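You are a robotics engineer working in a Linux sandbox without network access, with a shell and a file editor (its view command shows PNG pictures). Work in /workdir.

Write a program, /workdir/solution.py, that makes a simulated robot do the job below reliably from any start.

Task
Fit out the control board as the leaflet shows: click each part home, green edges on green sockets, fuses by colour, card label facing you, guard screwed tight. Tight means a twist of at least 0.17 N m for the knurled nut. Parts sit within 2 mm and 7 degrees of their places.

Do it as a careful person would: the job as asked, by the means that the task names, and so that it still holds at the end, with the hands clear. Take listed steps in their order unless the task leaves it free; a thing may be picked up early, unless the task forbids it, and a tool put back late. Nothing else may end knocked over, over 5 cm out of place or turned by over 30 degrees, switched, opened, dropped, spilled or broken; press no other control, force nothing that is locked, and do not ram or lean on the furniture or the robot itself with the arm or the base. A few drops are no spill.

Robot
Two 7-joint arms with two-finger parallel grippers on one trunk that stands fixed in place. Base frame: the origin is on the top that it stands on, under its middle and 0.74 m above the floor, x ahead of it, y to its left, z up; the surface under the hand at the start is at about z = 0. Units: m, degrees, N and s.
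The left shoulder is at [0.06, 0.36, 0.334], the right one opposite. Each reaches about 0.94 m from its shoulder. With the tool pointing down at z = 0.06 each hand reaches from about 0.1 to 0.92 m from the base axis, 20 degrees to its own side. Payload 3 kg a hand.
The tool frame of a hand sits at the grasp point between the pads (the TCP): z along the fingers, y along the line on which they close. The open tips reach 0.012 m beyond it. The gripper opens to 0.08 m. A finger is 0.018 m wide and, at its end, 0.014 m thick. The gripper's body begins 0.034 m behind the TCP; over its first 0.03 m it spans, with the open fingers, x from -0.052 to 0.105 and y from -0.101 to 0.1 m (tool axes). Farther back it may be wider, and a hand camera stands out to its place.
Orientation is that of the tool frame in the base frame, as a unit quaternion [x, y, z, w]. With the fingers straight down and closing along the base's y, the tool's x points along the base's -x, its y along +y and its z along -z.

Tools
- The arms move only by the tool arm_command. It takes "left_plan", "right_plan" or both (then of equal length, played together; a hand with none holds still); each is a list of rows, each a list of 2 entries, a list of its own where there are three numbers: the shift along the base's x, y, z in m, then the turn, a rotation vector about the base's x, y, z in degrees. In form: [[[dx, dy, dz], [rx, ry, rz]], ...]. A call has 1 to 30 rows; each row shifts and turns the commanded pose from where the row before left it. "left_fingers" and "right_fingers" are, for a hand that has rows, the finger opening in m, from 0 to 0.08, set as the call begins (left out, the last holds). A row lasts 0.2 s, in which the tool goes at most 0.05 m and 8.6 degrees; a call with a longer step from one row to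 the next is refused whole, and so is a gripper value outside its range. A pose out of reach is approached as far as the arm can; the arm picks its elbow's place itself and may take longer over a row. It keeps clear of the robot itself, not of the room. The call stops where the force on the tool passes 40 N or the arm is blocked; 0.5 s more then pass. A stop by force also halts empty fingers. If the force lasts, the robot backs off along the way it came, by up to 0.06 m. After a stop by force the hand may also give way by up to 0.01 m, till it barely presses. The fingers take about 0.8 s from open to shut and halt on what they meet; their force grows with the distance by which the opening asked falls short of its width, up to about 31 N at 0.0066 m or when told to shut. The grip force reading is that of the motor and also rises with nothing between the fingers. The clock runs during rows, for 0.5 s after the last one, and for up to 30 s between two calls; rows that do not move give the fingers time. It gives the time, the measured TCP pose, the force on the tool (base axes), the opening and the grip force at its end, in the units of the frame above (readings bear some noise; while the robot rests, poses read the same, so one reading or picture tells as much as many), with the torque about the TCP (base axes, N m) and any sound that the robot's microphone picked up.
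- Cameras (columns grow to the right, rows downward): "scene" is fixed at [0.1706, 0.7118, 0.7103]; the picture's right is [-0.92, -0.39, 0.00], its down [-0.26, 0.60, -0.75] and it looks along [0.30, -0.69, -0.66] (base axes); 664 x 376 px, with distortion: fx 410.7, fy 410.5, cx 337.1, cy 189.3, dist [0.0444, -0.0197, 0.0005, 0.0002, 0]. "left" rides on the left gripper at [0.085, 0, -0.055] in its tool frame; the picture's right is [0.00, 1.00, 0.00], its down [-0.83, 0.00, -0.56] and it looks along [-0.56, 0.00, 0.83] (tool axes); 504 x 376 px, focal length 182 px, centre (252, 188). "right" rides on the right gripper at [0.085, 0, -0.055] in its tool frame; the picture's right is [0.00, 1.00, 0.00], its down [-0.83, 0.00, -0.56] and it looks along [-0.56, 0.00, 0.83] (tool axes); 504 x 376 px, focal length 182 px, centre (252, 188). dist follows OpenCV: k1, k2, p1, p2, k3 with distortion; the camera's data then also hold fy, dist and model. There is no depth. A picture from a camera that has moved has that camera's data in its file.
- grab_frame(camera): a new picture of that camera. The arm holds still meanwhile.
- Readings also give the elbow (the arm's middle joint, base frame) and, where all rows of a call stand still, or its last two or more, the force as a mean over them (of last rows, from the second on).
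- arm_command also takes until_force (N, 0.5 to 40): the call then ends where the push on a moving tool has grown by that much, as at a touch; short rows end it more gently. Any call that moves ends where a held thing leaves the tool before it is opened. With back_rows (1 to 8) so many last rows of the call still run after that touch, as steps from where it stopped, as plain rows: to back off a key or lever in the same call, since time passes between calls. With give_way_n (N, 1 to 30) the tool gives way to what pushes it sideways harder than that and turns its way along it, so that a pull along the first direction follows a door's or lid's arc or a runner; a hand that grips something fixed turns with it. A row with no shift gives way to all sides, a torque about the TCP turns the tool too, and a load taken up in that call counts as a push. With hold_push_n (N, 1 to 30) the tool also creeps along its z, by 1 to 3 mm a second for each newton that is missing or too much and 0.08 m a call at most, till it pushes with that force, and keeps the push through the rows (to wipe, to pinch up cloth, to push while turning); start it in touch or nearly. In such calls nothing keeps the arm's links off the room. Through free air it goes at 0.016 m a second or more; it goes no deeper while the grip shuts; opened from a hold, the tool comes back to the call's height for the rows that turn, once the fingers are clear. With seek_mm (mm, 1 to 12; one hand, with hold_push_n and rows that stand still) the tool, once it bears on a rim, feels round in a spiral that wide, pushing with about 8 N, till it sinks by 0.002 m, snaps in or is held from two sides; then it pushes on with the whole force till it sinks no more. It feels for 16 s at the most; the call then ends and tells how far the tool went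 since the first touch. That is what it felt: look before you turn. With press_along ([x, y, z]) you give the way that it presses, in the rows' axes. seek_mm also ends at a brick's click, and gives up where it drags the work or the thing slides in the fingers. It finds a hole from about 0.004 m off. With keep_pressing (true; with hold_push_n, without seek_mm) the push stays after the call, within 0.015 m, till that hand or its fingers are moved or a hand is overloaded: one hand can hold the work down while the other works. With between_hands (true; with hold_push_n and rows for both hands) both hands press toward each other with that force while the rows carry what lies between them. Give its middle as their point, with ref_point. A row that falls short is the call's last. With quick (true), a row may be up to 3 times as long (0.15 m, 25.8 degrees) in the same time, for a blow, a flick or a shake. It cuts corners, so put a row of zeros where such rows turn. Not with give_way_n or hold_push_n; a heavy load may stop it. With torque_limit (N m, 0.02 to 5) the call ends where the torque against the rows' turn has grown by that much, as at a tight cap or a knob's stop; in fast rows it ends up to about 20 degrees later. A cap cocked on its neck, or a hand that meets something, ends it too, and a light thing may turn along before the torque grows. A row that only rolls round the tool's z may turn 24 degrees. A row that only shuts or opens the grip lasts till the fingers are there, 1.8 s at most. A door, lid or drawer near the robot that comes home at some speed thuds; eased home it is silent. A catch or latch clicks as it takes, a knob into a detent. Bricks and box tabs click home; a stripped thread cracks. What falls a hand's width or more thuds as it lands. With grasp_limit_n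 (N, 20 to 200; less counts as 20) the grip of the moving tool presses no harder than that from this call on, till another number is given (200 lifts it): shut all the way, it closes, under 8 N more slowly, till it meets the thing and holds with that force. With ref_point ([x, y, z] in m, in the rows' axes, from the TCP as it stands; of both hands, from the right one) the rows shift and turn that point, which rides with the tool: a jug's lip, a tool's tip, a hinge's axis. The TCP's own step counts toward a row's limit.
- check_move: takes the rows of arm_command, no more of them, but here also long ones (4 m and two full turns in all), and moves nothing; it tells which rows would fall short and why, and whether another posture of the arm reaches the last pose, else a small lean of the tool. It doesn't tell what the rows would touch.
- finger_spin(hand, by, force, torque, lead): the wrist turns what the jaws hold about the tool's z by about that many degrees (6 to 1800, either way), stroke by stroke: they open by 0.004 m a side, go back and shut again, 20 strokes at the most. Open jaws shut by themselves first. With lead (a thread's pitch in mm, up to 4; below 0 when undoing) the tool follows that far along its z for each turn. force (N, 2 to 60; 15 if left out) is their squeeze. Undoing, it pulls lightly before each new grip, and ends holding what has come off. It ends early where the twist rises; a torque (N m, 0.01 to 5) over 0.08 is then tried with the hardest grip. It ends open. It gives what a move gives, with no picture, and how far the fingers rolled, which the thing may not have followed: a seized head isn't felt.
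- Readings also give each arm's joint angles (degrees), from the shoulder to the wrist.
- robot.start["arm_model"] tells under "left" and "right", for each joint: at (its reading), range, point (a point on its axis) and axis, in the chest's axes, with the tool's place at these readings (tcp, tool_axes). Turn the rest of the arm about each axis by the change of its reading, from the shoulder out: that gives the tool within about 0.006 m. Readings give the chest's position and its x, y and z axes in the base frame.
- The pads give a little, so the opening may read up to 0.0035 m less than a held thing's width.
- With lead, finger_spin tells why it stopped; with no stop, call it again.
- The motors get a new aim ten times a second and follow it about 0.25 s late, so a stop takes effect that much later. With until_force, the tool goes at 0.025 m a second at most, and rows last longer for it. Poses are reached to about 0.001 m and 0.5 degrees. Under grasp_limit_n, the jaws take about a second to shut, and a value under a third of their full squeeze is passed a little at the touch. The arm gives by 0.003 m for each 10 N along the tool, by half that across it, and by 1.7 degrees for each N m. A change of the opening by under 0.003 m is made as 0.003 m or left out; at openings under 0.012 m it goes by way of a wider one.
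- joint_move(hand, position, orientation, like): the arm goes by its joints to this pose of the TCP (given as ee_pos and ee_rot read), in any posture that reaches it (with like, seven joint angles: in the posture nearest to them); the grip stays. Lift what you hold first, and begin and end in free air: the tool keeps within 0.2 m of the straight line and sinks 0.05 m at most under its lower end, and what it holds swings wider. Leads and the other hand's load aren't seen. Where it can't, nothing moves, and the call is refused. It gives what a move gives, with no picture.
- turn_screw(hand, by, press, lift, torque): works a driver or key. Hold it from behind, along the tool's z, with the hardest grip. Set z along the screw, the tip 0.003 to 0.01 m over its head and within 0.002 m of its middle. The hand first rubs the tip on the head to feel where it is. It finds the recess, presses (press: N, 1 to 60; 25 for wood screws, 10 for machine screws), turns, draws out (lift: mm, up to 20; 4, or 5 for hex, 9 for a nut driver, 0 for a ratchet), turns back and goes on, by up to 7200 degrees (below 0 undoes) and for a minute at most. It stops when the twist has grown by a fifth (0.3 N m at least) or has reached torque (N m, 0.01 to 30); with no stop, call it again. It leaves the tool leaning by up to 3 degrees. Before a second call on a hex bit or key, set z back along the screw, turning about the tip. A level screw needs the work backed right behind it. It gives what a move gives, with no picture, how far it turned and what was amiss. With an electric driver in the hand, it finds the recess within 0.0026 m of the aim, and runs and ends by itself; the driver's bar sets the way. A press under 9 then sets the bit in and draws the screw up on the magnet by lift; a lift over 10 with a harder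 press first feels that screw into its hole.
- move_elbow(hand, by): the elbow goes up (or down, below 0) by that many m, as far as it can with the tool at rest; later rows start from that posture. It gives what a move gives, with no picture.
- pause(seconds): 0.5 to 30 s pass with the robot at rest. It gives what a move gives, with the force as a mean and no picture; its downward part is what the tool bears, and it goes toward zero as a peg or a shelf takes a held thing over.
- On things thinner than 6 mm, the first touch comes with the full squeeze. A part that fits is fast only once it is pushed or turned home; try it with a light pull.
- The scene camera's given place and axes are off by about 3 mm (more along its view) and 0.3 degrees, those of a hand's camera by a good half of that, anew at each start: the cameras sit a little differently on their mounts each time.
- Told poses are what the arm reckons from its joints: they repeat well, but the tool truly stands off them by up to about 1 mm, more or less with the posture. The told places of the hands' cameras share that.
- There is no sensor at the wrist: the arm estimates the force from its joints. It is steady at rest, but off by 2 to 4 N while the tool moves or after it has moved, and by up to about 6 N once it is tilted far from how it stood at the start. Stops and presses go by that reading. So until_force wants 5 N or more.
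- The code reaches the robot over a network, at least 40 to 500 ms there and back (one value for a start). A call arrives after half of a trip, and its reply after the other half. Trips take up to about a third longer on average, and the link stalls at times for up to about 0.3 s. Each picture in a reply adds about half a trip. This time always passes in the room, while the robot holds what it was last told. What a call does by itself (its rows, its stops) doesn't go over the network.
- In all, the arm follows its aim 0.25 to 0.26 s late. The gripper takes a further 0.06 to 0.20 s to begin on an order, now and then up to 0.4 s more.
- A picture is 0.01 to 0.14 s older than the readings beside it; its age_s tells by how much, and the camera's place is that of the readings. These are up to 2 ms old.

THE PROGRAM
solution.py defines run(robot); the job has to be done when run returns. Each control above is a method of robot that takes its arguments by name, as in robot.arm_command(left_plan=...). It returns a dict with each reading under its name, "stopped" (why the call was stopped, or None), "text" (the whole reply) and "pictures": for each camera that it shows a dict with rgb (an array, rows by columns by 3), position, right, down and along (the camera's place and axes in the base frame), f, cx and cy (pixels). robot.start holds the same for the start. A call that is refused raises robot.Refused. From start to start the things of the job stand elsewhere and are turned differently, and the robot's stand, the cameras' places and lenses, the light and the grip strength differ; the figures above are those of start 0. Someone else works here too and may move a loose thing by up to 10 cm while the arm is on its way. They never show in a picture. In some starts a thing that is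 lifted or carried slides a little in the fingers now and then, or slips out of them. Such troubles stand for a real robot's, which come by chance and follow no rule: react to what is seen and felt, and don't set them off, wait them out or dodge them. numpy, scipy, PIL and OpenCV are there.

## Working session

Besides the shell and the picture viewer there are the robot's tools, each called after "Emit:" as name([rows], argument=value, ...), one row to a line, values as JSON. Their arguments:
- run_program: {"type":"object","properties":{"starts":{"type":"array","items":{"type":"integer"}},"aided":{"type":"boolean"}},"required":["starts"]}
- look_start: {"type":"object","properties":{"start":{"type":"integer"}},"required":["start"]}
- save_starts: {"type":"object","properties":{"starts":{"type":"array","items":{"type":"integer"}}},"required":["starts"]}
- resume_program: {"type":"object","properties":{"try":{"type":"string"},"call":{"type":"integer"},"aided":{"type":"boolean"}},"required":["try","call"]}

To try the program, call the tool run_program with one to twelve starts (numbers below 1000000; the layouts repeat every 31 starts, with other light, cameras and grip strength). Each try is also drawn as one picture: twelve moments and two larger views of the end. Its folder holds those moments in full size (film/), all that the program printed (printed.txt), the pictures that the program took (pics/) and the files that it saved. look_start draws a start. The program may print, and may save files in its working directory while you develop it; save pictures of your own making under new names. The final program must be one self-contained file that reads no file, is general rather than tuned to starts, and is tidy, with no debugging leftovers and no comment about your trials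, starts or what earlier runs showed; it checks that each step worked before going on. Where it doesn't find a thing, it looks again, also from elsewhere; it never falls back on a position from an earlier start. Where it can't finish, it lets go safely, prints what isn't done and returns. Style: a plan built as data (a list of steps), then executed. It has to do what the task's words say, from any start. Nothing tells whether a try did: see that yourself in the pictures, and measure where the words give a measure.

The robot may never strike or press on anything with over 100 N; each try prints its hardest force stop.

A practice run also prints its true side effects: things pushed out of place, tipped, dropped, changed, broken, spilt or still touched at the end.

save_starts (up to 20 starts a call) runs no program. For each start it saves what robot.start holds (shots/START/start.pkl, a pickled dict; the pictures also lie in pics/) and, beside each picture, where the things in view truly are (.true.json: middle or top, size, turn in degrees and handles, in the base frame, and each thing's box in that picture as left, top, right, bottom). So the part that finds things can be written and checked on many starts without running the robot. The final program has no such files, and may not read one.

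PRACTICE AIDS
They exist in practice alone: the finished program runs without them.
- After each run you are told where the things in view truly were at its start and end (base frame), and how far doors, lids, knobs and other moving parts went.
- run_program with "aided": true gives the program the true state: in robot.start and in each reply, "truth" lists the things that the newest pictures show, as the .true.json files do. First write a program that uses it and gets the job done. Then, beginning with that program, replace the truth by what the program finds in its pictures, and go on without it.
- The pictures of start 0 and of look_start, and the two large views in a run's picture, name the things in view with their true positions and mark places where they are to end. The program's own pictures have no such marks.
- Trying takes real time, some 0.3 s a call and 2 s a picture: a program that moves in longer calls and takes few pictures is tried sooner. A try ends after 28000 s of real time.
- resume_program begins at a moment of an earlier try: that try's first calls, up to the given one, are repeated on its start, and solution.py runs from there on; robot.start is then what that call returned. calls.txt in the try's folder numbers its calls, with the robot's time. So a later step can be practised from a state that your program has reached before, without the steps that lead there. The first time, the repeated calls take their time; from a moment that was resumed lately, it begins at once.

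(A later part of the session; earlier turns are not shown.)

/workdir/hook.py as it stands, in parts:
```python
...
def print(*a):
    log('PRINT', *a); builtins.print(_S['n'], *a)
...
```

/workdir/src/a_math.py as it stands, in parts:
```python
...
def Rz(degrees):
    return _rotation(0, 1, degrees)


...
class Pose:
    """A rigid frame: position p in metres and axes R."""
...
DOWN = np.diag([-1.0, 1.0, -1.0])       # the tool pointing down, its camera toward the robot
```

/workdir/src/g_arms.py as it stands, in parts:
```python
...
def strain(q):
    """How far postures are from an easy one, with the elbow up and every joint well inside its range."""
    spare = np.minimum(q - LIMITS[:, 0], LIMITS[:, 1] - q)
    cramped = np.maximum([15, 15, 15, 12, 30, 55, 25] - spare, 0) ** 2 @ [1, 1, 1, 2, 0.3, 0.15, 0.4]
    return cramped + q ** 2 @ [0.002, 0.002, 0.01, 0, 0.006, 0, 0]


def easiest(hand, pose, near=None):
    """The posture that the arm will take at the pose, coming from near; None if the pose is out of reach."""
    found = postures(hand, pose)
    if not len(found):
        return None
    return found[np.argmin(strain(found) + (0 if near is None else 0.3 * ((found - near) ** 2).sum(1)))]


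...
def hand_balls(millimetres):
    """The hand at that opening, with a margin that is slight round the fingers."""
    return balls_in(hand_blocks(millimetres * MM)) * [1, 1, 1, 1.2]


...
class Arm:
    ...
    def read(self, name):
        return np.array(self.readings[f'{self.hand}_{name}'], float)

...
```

```bash
cd /workdir && cat hook.py && cat dev.py && cat tmp/t5.py && cat sh.sh && cat tmp/probe.py | head -60; ls runs | tail -22
```

```text
# ================= development hooks
import pickle, time, traceback, sys, builtins
np.set_printoptions(precision=4, suppress=True, linewidth=200)
_LOG = open('log.txt', 'w', buffering=1)
_S = dict(n=0, pic=0, clock=0, depth=0, truth=None, fit=None)
def log(*a): builtins.print(f"{_S['n']:4d} {_S['clock']:6.1f} " + ' ' * _S['depth'], *a, file=_LOG)
def print(*a):
    log('PRINT', *a); builtins.print(_S['n'], *a)
def _mm(p): return '[' + ' '.join(f'{v * 1e3:.1f}' for v in p) + ']'
def _att(R):
    y, l = attitude(R); return f'y{y:.0f} l{l[0]:.0f},{l[1]:.0f}'
def _d(o):
    if isinstance(o, Arm): return o.hand
    if isinstance(o, Step): return o.name
    if isinstance(o, Pose): return _mm(o.p) + _att(o.R)
    if isinstance(o, Thing): return f'{o.kind.name}{_mm(o.middle)}h{heading(o.pose.R):.0f} up{o.pose.R[2].round(2)} s{o.share:.2f}'
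    if isinstance(o, Way): return f'Way({o.cost:.0f} {o.hand} {_d(o.thing)} w{o.grasp.width * 1e3:.1f} meet {_d(o.meeting)} aside {_d(o.aside)})'
    if isinstance(o, (float, np.floating)): return f'{o:.4f}'
    if isinstance(o, (bool, np.bool_, int, str)) or o is None: return str(o)
    return '.'
class Spy:
    def __init__(s, r): s.r = r; s.start = r.start; s.Refused = r.Refused; s.last = dict(r.start)
    def __getattr__(s, name):
        def call(**k):
            _S['n'] += 1
            try: r = getattr(s.r, name)(**k)
            except s.Refused as e: log('REFUSED', name, str(e)[:200]); raise
            _S['clock'] = r.get('clock', _S['clock'])
            if name == 'grab_frame':
                c = k['camera']; _S['truth'] = r.get('truth')
                pickle.dump(dict(r['pictures'][c], truth=r.get('truth'), reads={a: b for a, b in s.last.items() if a != 'pictures'}), open(f"p{_S['n']:04d}.pkl", 'wb'))
                log('. pic', c)
            elif name == 'check_move':
                bad = [f'{a}: {b}' for a, b in r.items() if 'short' in a]
                if bad: log('. check', str(bad)[:300])
            else:
                s.last.update(r); h = k.get('hand') or ('left' if 'left_plan' in k else 'right')
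                o = {a: b for a, b in k.items() if 'plan' not in a and a not in ('like', 'position', 'orientation', 'hand')}
                extra = [l for l in r['text'].split('\n') if not l.startswith(('left', 'right', 'chest', 'clock', 'stopped', 'stops so'))]
                log('.', h[0], name[:5], len(k.get(h + '_plan', ())), ' '.join(f"{a.split('_')[-1]}={b if not isinstance(b, float) else round(b, 4)}" for a, b in o.items()), '->',
                    _d(Pose(r[h + '_ee_pos'], Rotation.from_quat(r[h + '_ee_rot']).as_matrix())), 'F', r[h + '_contact_force'], 'T', r[h + '_wrist_torque'][2], 'op', r[h + '_opening'], r[h + '_grip_force'],
                    'q', ' '.join(f'{q:.0f}' for q in r[h + '_joint angles']), (r['stopped'] or '').split(';')[0][:150], str(extra)[:300] if extra else '')
            return r
        return call
def _wrap(cls, name):
    f = getattr(cls, name)
    def g(self, *a, **k):
        log(name, *[_d(x) for x in a]); _S['depth'] += 1; t = time.process_time()
        try:
            r = f(self, *a, **k)
        finally: _S['depth'] -= 1
        if r is not None: log(name, '=', _d(r), f'cpu {time.process_time() - t:.1f}')
        if name in ('look_again', 'look_at_offer'): _err(r)
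        if name == 'inspect_load': log('  load', _mm(self.load.pose.p - self.grasp.pose.inverse().p), f'sw{turn_between(self.grasp.pose.inverse().R, self.load.pose.R)[1]:.1f}', f's{self.load.share:.2f}'); _err(self.held)
        if name == 'survey':
            for t in self.table.things(): log('  found', _d(t))
        return r
    setattr(cls, name, g)
def _err(thing):
    if _S['truth']:
        t = min(_S['truth'], key=lambda t: norm(t['centre'] - thing.middle)); log('  TRUTH', t['name'], t['centre'], t.get('yaw'), t.get('tilt'), 'err', _mm(thing.middle - t['centre']))
for _n in [n for n, f in vars(Fitter).items() if callable(f) and n not in ('__init__', 'clear_for', 'rest', 'grip_again')]: _wrap(Fitter, _n)
_wrap(Planner, 'best_way'); _wrap(Arm, 'inspect_load')
for _s in PLAN: _s.action = getattr(Fitter, _s.action.__name__)
_run = run
def run(robot):
    try: _run(Spy(robot))
    except Exception:
        log(traceback.format_exc()); builtins.print(traceback.format_exc()[-400:])
    log('END cpu', time.process_time())
import pickle,glob,time,sys,json
sys.path.insert(0,"/workdir")
for _f in sorted(glob.glob('/workdir/src/[a-z]_*.py')): exec(compile(open(_f).read(),_f,'exec'))
np.set_printoptions(precision=3,suppress=True,linewidth=170)
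def pk(f): return pickle.load(open(f,'rb'))
_M={}
def calib(s,c):
    if (s,c) not in _M:
        P=[pk(f'/workdir/sv/{s}/x_s{k}{c}.pkl') for k in range(4)]; _M[s,c]=mount_shift(P),table_colour(P)
    return _M[s,c]
def hand_of(d): return min(('left','right'),key=lambda h:norm(np.array(d['reads'][h+'_ee_pos'])-d['position']))
def vw(f,s=2):
    d=pk(f); h=hand_of(d); return hand_view(d,d['reads'][h+'_opening'],*calib(s,h[0]))
def truth(s):
    o=[]
    for n in('s1r','s2r','s0r','s3r','s1l','s2l','s0l','s3l'):
        for t in pk(f'/workdir/sv/{s}/x_{n}.pkl')['truth']:
            if not any(t['centre']==u['centre'] for u in o): o.append(t)
    return o
def u8(x): return np.clip(x*140,0,255).astype(np.uint8)[:,:,::-1].copy()
def side(view,mesh,zoom=4,margin=8,win=None):
    w=win or view.window(mesh,margin)
    if (w[1]-w[0]).min()<3: return [np.zeros((10,10,3),np.uint8)]*3
    L=view.render(mesh,w,zoom); col=expected_colours(mesh)
    a=cv2.resize(view.crop(w),None,fx=zoom,fy=zoom,interpolation=cv2.INTER_CUBIC); b=col[L]
    e=(L//6!=np.roll(L//6,1,0))|(L//6!=np.roll(L//6,1,1)); o=a.copy(); o[e]=o[e]*0.3+np.array([1.4,0,1.4])
    return [u8(x) for x in (a,o,b)]
def sheet(ims,cols,name='/workdir/tmp/m.png'):
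    H=max(i.shape[0] for i in ims); W=max(i.shape[1] for i in ims); rows=(len(ims)+cols-1)//cols
    out=np.zeros((H*rows,W*cols,3),np.uint8)
    for k,i in enumerate(ims): out[k//cols*H:k//cols*H+i.shape[0],k%cols*W:k%cols*W+i.shape[1]]=i
    cv2.imwrite(name,out); print(out.shape)
def zoomat(v,p,r,size=380,mesh=None):
    p=np.array(p,float); c=v.project(p); k=v.f*r/((p-v.p)@v.R[2]); A=np.array([[2*k/size,0,c[0]-k-.5+k/size],[0,2*k/size,c[1]-k-.5+k/size]])
    im=cv2.warpAffine(v.image,A,(size,size),flags=cv2.INTER_CUBIC|cv2.WARP_INVERSE_MAP)
    if mesh is not None:
        z=size/2/k; w=View(im,v.p,v.R,v.f*z,(v.centre-c+k)*z); L=w.render(mesh,w.whole)//6
        e=(L!=np.roll(L,1,0))|(L!=np.roll(L,1,1)); im[e]=im[e]*0.3+np.array([1.4,0,1.4])
    return u8(im)
def yaw_of(R): return np.degrees(np.arctan2(R[1,0],R[0,0]))
def survey_views(s):
    import os
    V=[vw(f'/workdir/sv/{s}/x_s{k}{c}.pkl',s) for k in range(4) for c in 'lr']; f=f'/workdir/tmp/leaf{s}.pkl'
    if not os.path.exists(f): L=find_leaflet(V); pickle.dump((L.p,L.R),open(f,'wb'))
    L=Pose(*pk(f))
    for v in V: v.seen,v.clear=contrast(v,STAND_MESH+LEAFLET_MESH.placed(L))
    return V,L
_RM={}
def rv(run,n):
    """view of picture n of a run, with calibration from its first survey"""
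    run=glob.glob(f'/workdir/runs/{run}')[0]; d=pk(f'{run}/p{n:04d}.pkl'); h=hand_of(d)
    if (run,h) not in _RM:
        P=[p for p in map(pk,sorted(glob.glob(run+'/p[0-9]*.pkl'))[:8]) if hand_of(p)==h]; _RM[run,h]=mount_shift(P),table_colour(P)
    v=hand_view(d,d['reads'][h+'_opening'],*_RM[run,h]); v.truth=d['truth']; v.hand=h; v.reads=d['reads']; return v
def near_truth(v,p): return min(v.truth,key=lambda t:norm(np.array(t['centre'])-p))
exec(open('/workdir/dev.py').read())
K={k.name:k for k in (DRIVER,BLUE_FUSE,YELLOW_FUSE,MODULE,CARD,GUARD,NUT,BOARD,RACK,LEAFLET)}
def load_table(s):
    d=pk(f'/workdir/tmp/tb{s}.pkl'); tb=Table(); tb.clutter=[Block(Pose(p,R),h,r) for p,R,h,r in d['clutter']]
    for n,p,R in d['things']:
        t=Thing(K[n],Pose(p,R))
        if t.kind is BOARD: tb.board=t
        elif t.kind is RACK: tb.rack=t
        elif t.kind is LEAFLET: tb.leaflet=t
        else: tb.loose.append(t)
    return tb
if __name__=='__main__':
  for k in (DRIVER,BLUE_FUSE,MODULE,CARD):
    if len(sys.argv)<2: print(k.name,[[int(can_pass(a,b)) for b in k.fitting] for a in k.passing])
  for s in map(int,sys.argv[1:]):
    tb=load_table(s); pl=Planner(tb); o=f'{s}:'; t0=time.time()
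    for st in PLAN:
        for it in range(3):
            w=pl.best_way(st)
            if not w: o+=f' [{st.name} NONE]'; break
            o+=f" {st.kind.name.split()[-1][:2]}{w.hand[0].upper()}{'>' if w.meeting else '~' if w.aside else ''}{w.cost:.0f}"
            tb.loose.remove(w.thing)
            if w.aside: tb.loose.append(Thing(st.kind,w.aside))
            else: break
        tb.seated.append(Thing(st.kind,tb.board.pose@st.seat))
    print(o,'t%.0f'%(time.time()-t0),flush=True)
#!/bin/sh
# sh.sh run from to [width]
awk -v a=$2 -v b=$3 '$1>=a && $1<=b' runs/$1/log.txt | grep -v "  found " | sed -E "s/\['stops so far[^]]*\]//; s/ +/ /g; s/arm_c //; s/stopped in //; s/\((left|right) hand\)//; s/the force on the tool changed by as much.*/TOUCH/; s/ cpu [0-9.]+//; s/stepper //g; s/.head pan[^]]*\].,? ?//; s/ T [-0-9.]+//" | cut -d' ' -f2,4- | cut -c1-${4:-190}


def fk(hand, q):
    q = q * SENSES[hand]
    R3 = Rz(q[0]) @ Ry(q[1]) @ Rz(q[2]); R4 = R3 @ Ry(q[3]); R6 = R4 @ Rz(q[4]) @ Ry(q[5])
    return Pose(shoulder(hand) + R3 @ UPPER_ARM + R4 @ FOREARM + R6 @ WRIST, R6 @ Rz(q[6]))


def run(robot):
    import time
    np.set_printoptions(precision=1, suppress=True, linewidth=200)
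    f = Fitter(robot); L, R = f.arms['left'], f.arms['right']; out = open('log.txt', 'w')
    for arm in f.arms.values():
        arm.shift((-0.03, 0, max(0.34 - arm.pose.p[2], 0)), 0.03)
    def go(A, goal, seg):
        q0, q1 = A.read('joint angles'), easiest(A.hand, goal); n = int(abs(q1 - q0).max() // seg) + 1
        for s in np.arange(1, n + 1) / n:
            q = q0 + s * (q1 - q0); P = fk(A.hand, q); t = A.readings['clock']; w = time.time(); qa = A.read('joint angles')
            ok = A.swing_to(P, q)
            print(A.hand[0], ok, (P.p * 1e3), 'dq %.0f' % abs(q - qa).max(), 'dt %.1f' % (A.readings['clock'] - t), 'w %.1f' % (time.time() - w), 'qerr %.1f' % abs(A.read('joint angles') - q).max(),
                  'perr %.1f %.1f' % (norm(A.pose.p - P.p) * 1e3, norm(turn_between(A.pose.R, P.R))), A.readings['stopped'], file=out)
    go(L, rest_pose('left'), 200)
    print(L.readings['text'][:1500], file=out)
    go(R, Pose((0.36, -0.3, 0.25), DOWN), 200)
    go(R, Pose((0.36, -0.3, 0.06), DOWN), 200)
    go(R, Pose((0.36, -0.3, 0.03), DOWN), 200)
    go(R, Pose((0.40, -0.3, 0.12), Rz(170) @ DOWN), 45)
    go(R, Pose((0.40, -0.3, 0.12), Rz(-90) @ DOWN), 400)
    go(R, Pose((0.44, -0.26, 0.119), Rz(90) @ Ry(-45) @ DOWN), 45)
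    go(L, Pose((0.40, 0.1, 0.25), Rz(-90) @ DOWN), 400)
    go(L, Pose((0.44, -0.208, 0.161), Rz(-90) @ Ry(45) @ DOWN), 45)
    go(L, Pose((0.40, 0.1, 0.25), Rz(-90) @ DOWN), 400)
    go(L, Pose((0.343, 0.09, 0.07), Rz(-90) @ DOWN), 400)
    go(L, Pose((0.343, 0.09, 0.075), Rz(90) @ DOWN), 400)
019_start26
019_start27
020_start28
020_start29
020_start30
021_start2
021_start26
021_start29
022_start0
023_start0
024_start0
025_start31
025_start33
025_start35
025_start36
025_start40
025_start42
025_start45
025_start47
025_start60
025_start61
026_start0
```

```bash
cd /workdir && cat runs/026_start0/log.txt | cut -c1-260; cat runs/026_start0/printed.txt | head; cat runs/026_start0/calls.txt | head -40 | cut -c1-200
```

```text
l True [240. 710. 330.] dq 58 dt 2.7 w 1.1 qerr 1.3 perr 0.7 0.1 None
clock: 5.2
left_ee_pos: [0.2397, 0.7106, 0.3297]
left_ee_rot: [-0.5, 0.866, 0.001, 0.0]
left_contact_force: [0.5, -0.2, -1.3]
left_wrist_torque: [0.09, 0.09, 0.1]
left_opening: 0.08
left_grip_force: 0.1
left_joint angles: [-52.2, -27.3, -9.9, 146.2, -5.3, 60.9, 1.6]
left_elbow: [0.0038, 0.3109, 0.6522]
right_ee_pos: [0.4896, -0.3096, 0.3394]
right_ee_rot: [-0.001, 1.0, 0.0, 0.0]
right_contact_force: [0.6, 0.6, 0.7]
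right_wrist_torque: [0.02, 0.22, -0.01]
right_opening: 0.08
right_grip_force: 0.1
right_joint angles: [2.0, -20.3, 4.4, 139.0, 1.7, 61.2, 5.2]
right_elbow: [0.0278, -0.355, 0.6588]
chest position: [0.0, 0.0, 0.334]
chest axes: [[1.0, 0.0001, 0.0], [-0.0001, 1.0, 0.0], [0.0, 0.0, 1.0]]
r True [ 360. -300.  250.] dq 38 dt 1.8 w 1.0 qerr 2.1 perr 0.9 0.1 None
r False [ 360. -300.   60.] dq 103 dt 0.0 w 0.1 qerr 103.0 perr 189.2 0.1 None
r True [ 360. -300.   30.] dq 111 dt 3.7 w 1.6 qerr 3.4 perr 0.7 0.3 None
r True [ 367.9 -312.1   35.3] dq 38 dt 1.8 w 1.0 qerr 2.0 perr 0.7 0.0 None
r True [ 377.4 -321.2   46.6] dq 37 dt 1.7 w 0.8 qerr 1.2 perr 0.1 0.3 None
r True [ 386.6 -325.2   62.4] dq 37 dt 1.8 w 0.8 qerr 1.2 perr 0.5 0.2 None
r True [ 394.  -323.1   80.9] dq 38 dt 1.8 w 0.9 qerr 2.4 perr 0.6 0.1 None
r True [ 398.7 -314.7  100.5] dq 38 dt 1.8 w 0.7 qerr 9.0 perr 0.6 0.2 None
r True [ 400. -300.  120.] dq 38 dt 1.8 w 0.7 qerr 2.4 perr 0.6 0.3 None
r True [ 400. -300.  120.] dq 256 dt 6.8 w 2.9 qerr 2.8 perr 0.2 0.3 None
r True [ 399.3 -303.8  114.7] dq 41 dt 1.9 w 0.9 qerr 4.4 perr 0.3 0.2 None
r True [ 398.6 -301.5  110.2] dq 41 dt 1.8 w 0.8 qerr 6.0 perr 0.4 0.2 None
r True [ 400.8 -294.2  107.9] dq 41 dt 1.9 w 0.8 qerr 6.0 perr 0.6 0.3 None
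r True [ 407.7 -283.4  108.4] dq 41 dt 1.8 w 0.9 qerr 4.6 perr 0.3 0.2 None
r True [ 420.5 -271.3  112.1] dq 41 dt 1.9 w 0.7 qerr 2.5 perr 0.6 0.2 None
r True [ 440. -260.  119.] dq 41 dt 1.8 w 0.8 qerr 0.3 perr 0.3 0.2 None
l True [400. 100. 250.] dq 84 dt 3.3 w 1.6 qerr 0.8 perr 0.7 0.3 None
Traceback (most recent call last):
  File "solution.py", line 1862, in run
    go(L, Pose((0.44, -0.208, 0.161), Rz(-90) @ Ry(45) @ DOWN), 45)
    ~~^^^^^^^^^^^^^^^^^^^^^^^^^^^^^^^^^^^^^^^^^^^^^^^^^^^^^^^^^^^^^
  File "solution.py", line 1847, in go
    q0, q1 = A.read('joint angles'), easiest(A.hand, goal); n = int(abs(q1 - q0).max() // seg) + 1
1 1.2 s arm_command
2 2.5 s arm_command
3 5.2 s joint_move
4 7.0 s joint_move
5 10.7 s joint_move
6 12.5 s joint_move
7 14.2 s joint_move
8 16.0 s joint_move
9 17.8 s joint_move
10 19.6 s joint_move
11 21.4 s joint_move
12 28.2 s joint_move
13 30.1 s joint_move
14 31.9 s joint_move
15 33.8 s joint_move
16 35.6 s joint_move
17 37.5 s joint_move
18 39.3 s joint_move
19 42.6 s joint_move
```

View /workdir/start0/pics/000_scene.png

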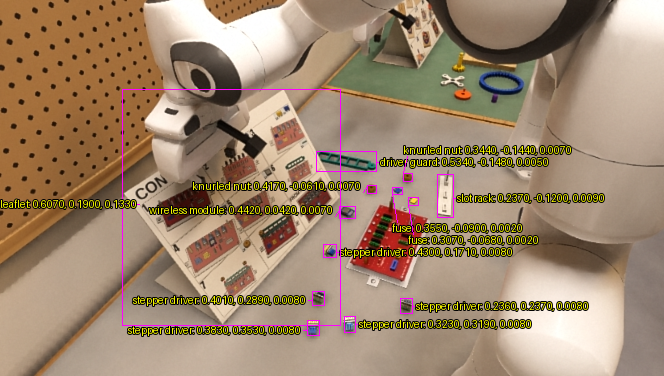

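```bash
cd /workdir && cat > tmp/a1.py <<'E'
exec(open('/workdir/dev.py').read())
np.set_printoptions(precision=0)
for z in (0.25,0.12,0.06,0.03):
    q=easiest('right',Pose((0.36,-0.3,z),DOWN)); print(z,q,strain(q).round())
for h,y in (('right',-0.05),('left',0.05),('left',-0.085)):
  for x in (0.185,0.243,0.343):
    for yaw in (0,90,-90,180):
        q=easiest(h,Pose((x,y,0.045),Rz(yaw)@DOWN)); print(h,x,y,yaw,q,None if q is None else strain(q).round())
print(len(hand_balls(80)),len(hand_balls(20)))
t=time.time()
for i in range(200): easiest('left',Pose((0.3,0.1,0.05),DOWN))
print((time.time()-t)/200)
E
OMP_NUM_THREADS=1 python tmp/a1.py
```

```text
0.25 [-27. -49.  42. 165.  35.  60. -16.] 53.0
0.12 [-54. -50.  85. 166.  74.  53. -37.] 154.0
0.06 [-73.  20.  66. 165. -70.  19.  60.] 100.0
0.03 [-44.  20.  36. 161. -77.  12.  68.] 69.0
right 0.185 -0.05 0 [ 40.  12.  18. 164. -37.   6.  95.] 58.0
right 0.185 -0.05 90 [ 23.  15.  32. 162. -52.  10.  16.] 51.0
right 0.185 -0.05 -90 [  23.   15.   32.  162.  -52.   10. -164.] 51.0
right 0.185 -0.05 180 [ 23.  15.  32. 162. -52.  10. -74.] 51.0
right 0.243 -0.05 0 [ 26.  15.  24. 159. -39.   9.  88.] 40.0
right 0.243 -0.05 90 [ 26.  15.  24. 159. -39.   9.  -2.] 40.0
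right 0.243 -0.05 -90 [  26.   15.   24.  159.  -39.    9. -182.] 40.0
right 0.243 -0.05 180 [ 26.  15.  24. 159. -39.   9. -92.] 40.0
right 0.343 -0.05 0 [ 32.  18.  12. 150. -17.  12.  60.] 19.0
right 0.343 -0.05 90 [ 32.  18.  12. 150. -17.  12. -30.] 19.0
right 0.343 -0.05 -90 [  -1.   25.   39.  147.  -50.   20. -186.] 34.0
right 0.343 -0.05 180 [  32.   18.   12.  150.  -17.   12. -120.] 19.0
left 0.185 0.05 0 [ 40.  12.  18. 164. -37.   6.  95.] 58.0
left 0.185 0.05 90 [  23.   15.   32.  162.  -52.   10. -164.] 51.0
left 0.185 0.05 -90 [ 23.  15.  32. 162. -52.  10.  16.] 51.0
left 0.185 0.05 180 [ 23.  15.  32. 162. -52.  10. -74.] 51.0
left 0.243 0.05 0 [ 26.  15.  24. 159. -39.   9.  88.] 40.0
left 0.243 0.05 90 [  26.   15.   24.  159.  -39.    9. -182.] 40.0
left 0.243 0.05 -90 [ 26.  15.  24. 159. -39.   9.  -2.] 40.0
left 0.243 0.05 180 [ 26.  15.  24. 159. -39.   9. -92.] 40.0
left 0.343 0.05 0 [ 32.  18.  12. 150. -17.  12.  60.] 19.0
left 0.343 0.05 90 [  -1.   25.   39.  147.  -50.   20. -186.] 34.0
left 0.343 0.05 -90 [ 32.  18.  12. 150. -17.  12. -30.] 19.0
left 0.343 0.05 180 [  32.   18.   12.  150.  -17.   12. -120.] 19.0
left 0.185 -0.085 0 [ 59.  22.  12. 143. -16.  17.  86.] 15.0
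left 0.185 -0.085 90 [  59.   22.   12.  143.  -16.   17. -184.] 15.0
left 0.185 -0.085 -90 [ 59.  22.  12. 143. -16.  17.  -4.] 15.0
left 0.185 -0.085 180 [ 59.  22.  12. 143. -16.  17. -94.] 15.0
left 0.243 -0.085 0 [ 55.  23.  10. 139. -13.  18.  77.] 12.0
left 0.243 -0.085 90 [  45.   25.   19.  139.  -24.   19. -185.] 14.0
left 0.243 -0.085 -90 [ 55.  23.  10. 139. -13.  18. -13.] 12.0
left 0.243 -0.085 180 [  55.   23.   10.  139.  -13.   18. -103.] 12.0
left 0.343 -0.085 0 [ 50.  28.   6. 130.  -8.  22.  63.] 7.0
left 0.343 -0.085 90 [  22.   33.   32.  128.  -38.   28. -186.] 24.0
left 0.343 -0.085 -90 [ 50.  28.   6. 130.  -8.  22. -27.] 7.0
left 0.343 -0.085 180 [  50.   28.    6.  130.   -8.   22. -117.] 7.0
810 810
0.00040398478507995604
```

```bash
cd /workdir && cp -r src src_v1 && cat sub.py && grep -h "REFUSED" runs/025_*/log.txt | cut -c1-260 | awk '{$1="";$2="";print}' | sort | uniq -c | sort -rn | head -5; ./sh.sh 025_start47 0 14 | cut -c1-230
```

```text
def sub(f,a,b,n=1):
    f='/workdir/src/'+f+'.py' if '.' not in f else f
    s=open(f).read(); assert s.count(a)>=1,(f,a); open(f,'w').write(s.replace(a,b) if n==0 else s.replace(a,b,n))
def between(f,a,b,new):
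    f='/workdir/src/'+f+'.py' if '.' not in f else f
    s=open(f).read(); i=s.index(a); j=s.index(b,i) if b else len(s); open(f,'w').write(s[:i]+new+s[j:])
     61   REFUSED joint_move it found no way there; nothing moved
1 . l 3 -> [552.6 -113.6 339.8]y0 l0,-0 F [1.9, 1.0, -1.0] op 0.08 0.0 q 42 24 3 84 -1 72 45 []
2 . r 1 -> [405.9 -451.8 366.2]y0 l0,-0 F [0.6, -0.7, 0.2] op 0.08 0.1 q -14 -36 -1 148 -1 68 -14 []
2 carry_out driver E1 .
2 survey .
2 travel left [439.4 420.0 286.7]y0 l0,34 0.0800
4 . l 20 fingers=0.08 -> [648.7 30.7 334.7]y-1 l-0,10 F [2.5, -0.3, 1.2] op 0.08 0.1 q 28 29 0 76 5 84 26 row 8 : the arm was blocked (hand on something outside) ['the left wrist leant on so
4 PRINT driver E1: the left arm was stopped on its way
4 recover
4 travel left [240.0 710.0 330.0]y60 l0,-0
6 . l 27 -> [648.8 31.6 335.0]y-1 l-0,10 F [2.5, 0.2, 0.7] op 0.08 0.0 q 28 29 0 76 5 84 26 row 3 : the arm was blocked (hand on something outside) ['the left wrist leant on something, up to
6 PRINT the left arm was stopped on its way
6 travel right [240.0 -710.0 330.0]y-60 l0,-0
8 . r 10 -> [239.3 -709.9 330.1]y-60 l0,-0 F [2.1, 0.0, -0.5] op 0.08 0.1 q -42 -29 -19 146 -10 62 6 ['the left wrist leant on something, up to 6 N', ]
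8 survey .
8 travel left [439.4 420.0 286.7]y0 l0,34 0.0800
10 . l 14 fingers=0.08 -> [643.5 61.6 332.1]y-1 l-0,11 F [3.0, -1.0, 1.7] op 0.08 0.0 q 26 26 -0 80 5 84 23 row 4 : the arm was blocked ['the left wrist leant on something, up to 48 N', 'har
10 PRINT driver E1: the left arm was stopped on its way
10 recover
10 travel left [240.0 710.0 330.0]y60 l0,-0
12 . l 26 -> [630.2 73.8 333.0]y-1 l0,11 F [4.2, 1.7, 0.0] op 0.08 0.0 q 25 23 -0 86 5 82 23 row 3 : the arm was blocked ['the left wrist leant on something, up to 63 N', 'hardest press of b
12 PRINT the left arm was stopped on its way
12 survey .
12 travel left [439.4 420.0 286.7]y0 l0,34 0.0800
14 . l 13 fingers=0.08 -> [439.1 420.5 287.2]y0 l-0,34 F [2.9, 2.5, -1.3] op 0.08 0.0 q 6 -4 -13 128 -4 90 -5 ['hardest press of base, trunk or arm so far: 45 N']
```

```bash
cd /workdir && ls runs/025_start47 runs/025_start47/film runs/025_start47/pics | head -40; python - <<'E'
import cv2,glob,numpy as np
fs=sorted(glob.glob('runs/025_start47/pics/000*scene*.png'))+sorted(glob.glob('runs/025_start47/film/*'))[:1]
ims=[cv2.imread(f) for f in fs]; print(fs,[i.shape for i in ims])
h=max(i.shape[0] for i in ims)
cv2.imwrite('tmp/m.png',np.hstack([cv2.resize(i,(int(i.shape[1]*h/i.shape[0]),h)) for i in ims]))
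E
```

```text
runs/025_start47:
calls.txt
film
film.png
log.txt
p0015.pkl
p0018.pkl
p0021.pkl
p0024.pkl
p0029.pkl
p0032.pkl
p0035.pkl
p0038.pkl
p0044.pkl
p0051.pkl
p0055.pkl
p0063.pkl
p0066.pkl
p0082.pkl
p0089.pkl
p0093.pkl
p0101.pkl
p0104.pkl
p0120.pkl
p0128.pkl
p0132.pkl
p0140.pkl
p0143.pkl
p0159.pkl
p0173.pkl
p0180.pkl
p0184.pkl
p0192.pkl
p0195.pkl
p0225.pkl
p0238.pkl
p0241.pkl
p0244.pkl
p0247.pkl
p0252.pkl
['runs/025_start47/pics/000_scene.png', 'runs/025_start47/film/00_0s.png'] [(376, 664, 3), (400, 640, 3)]
```

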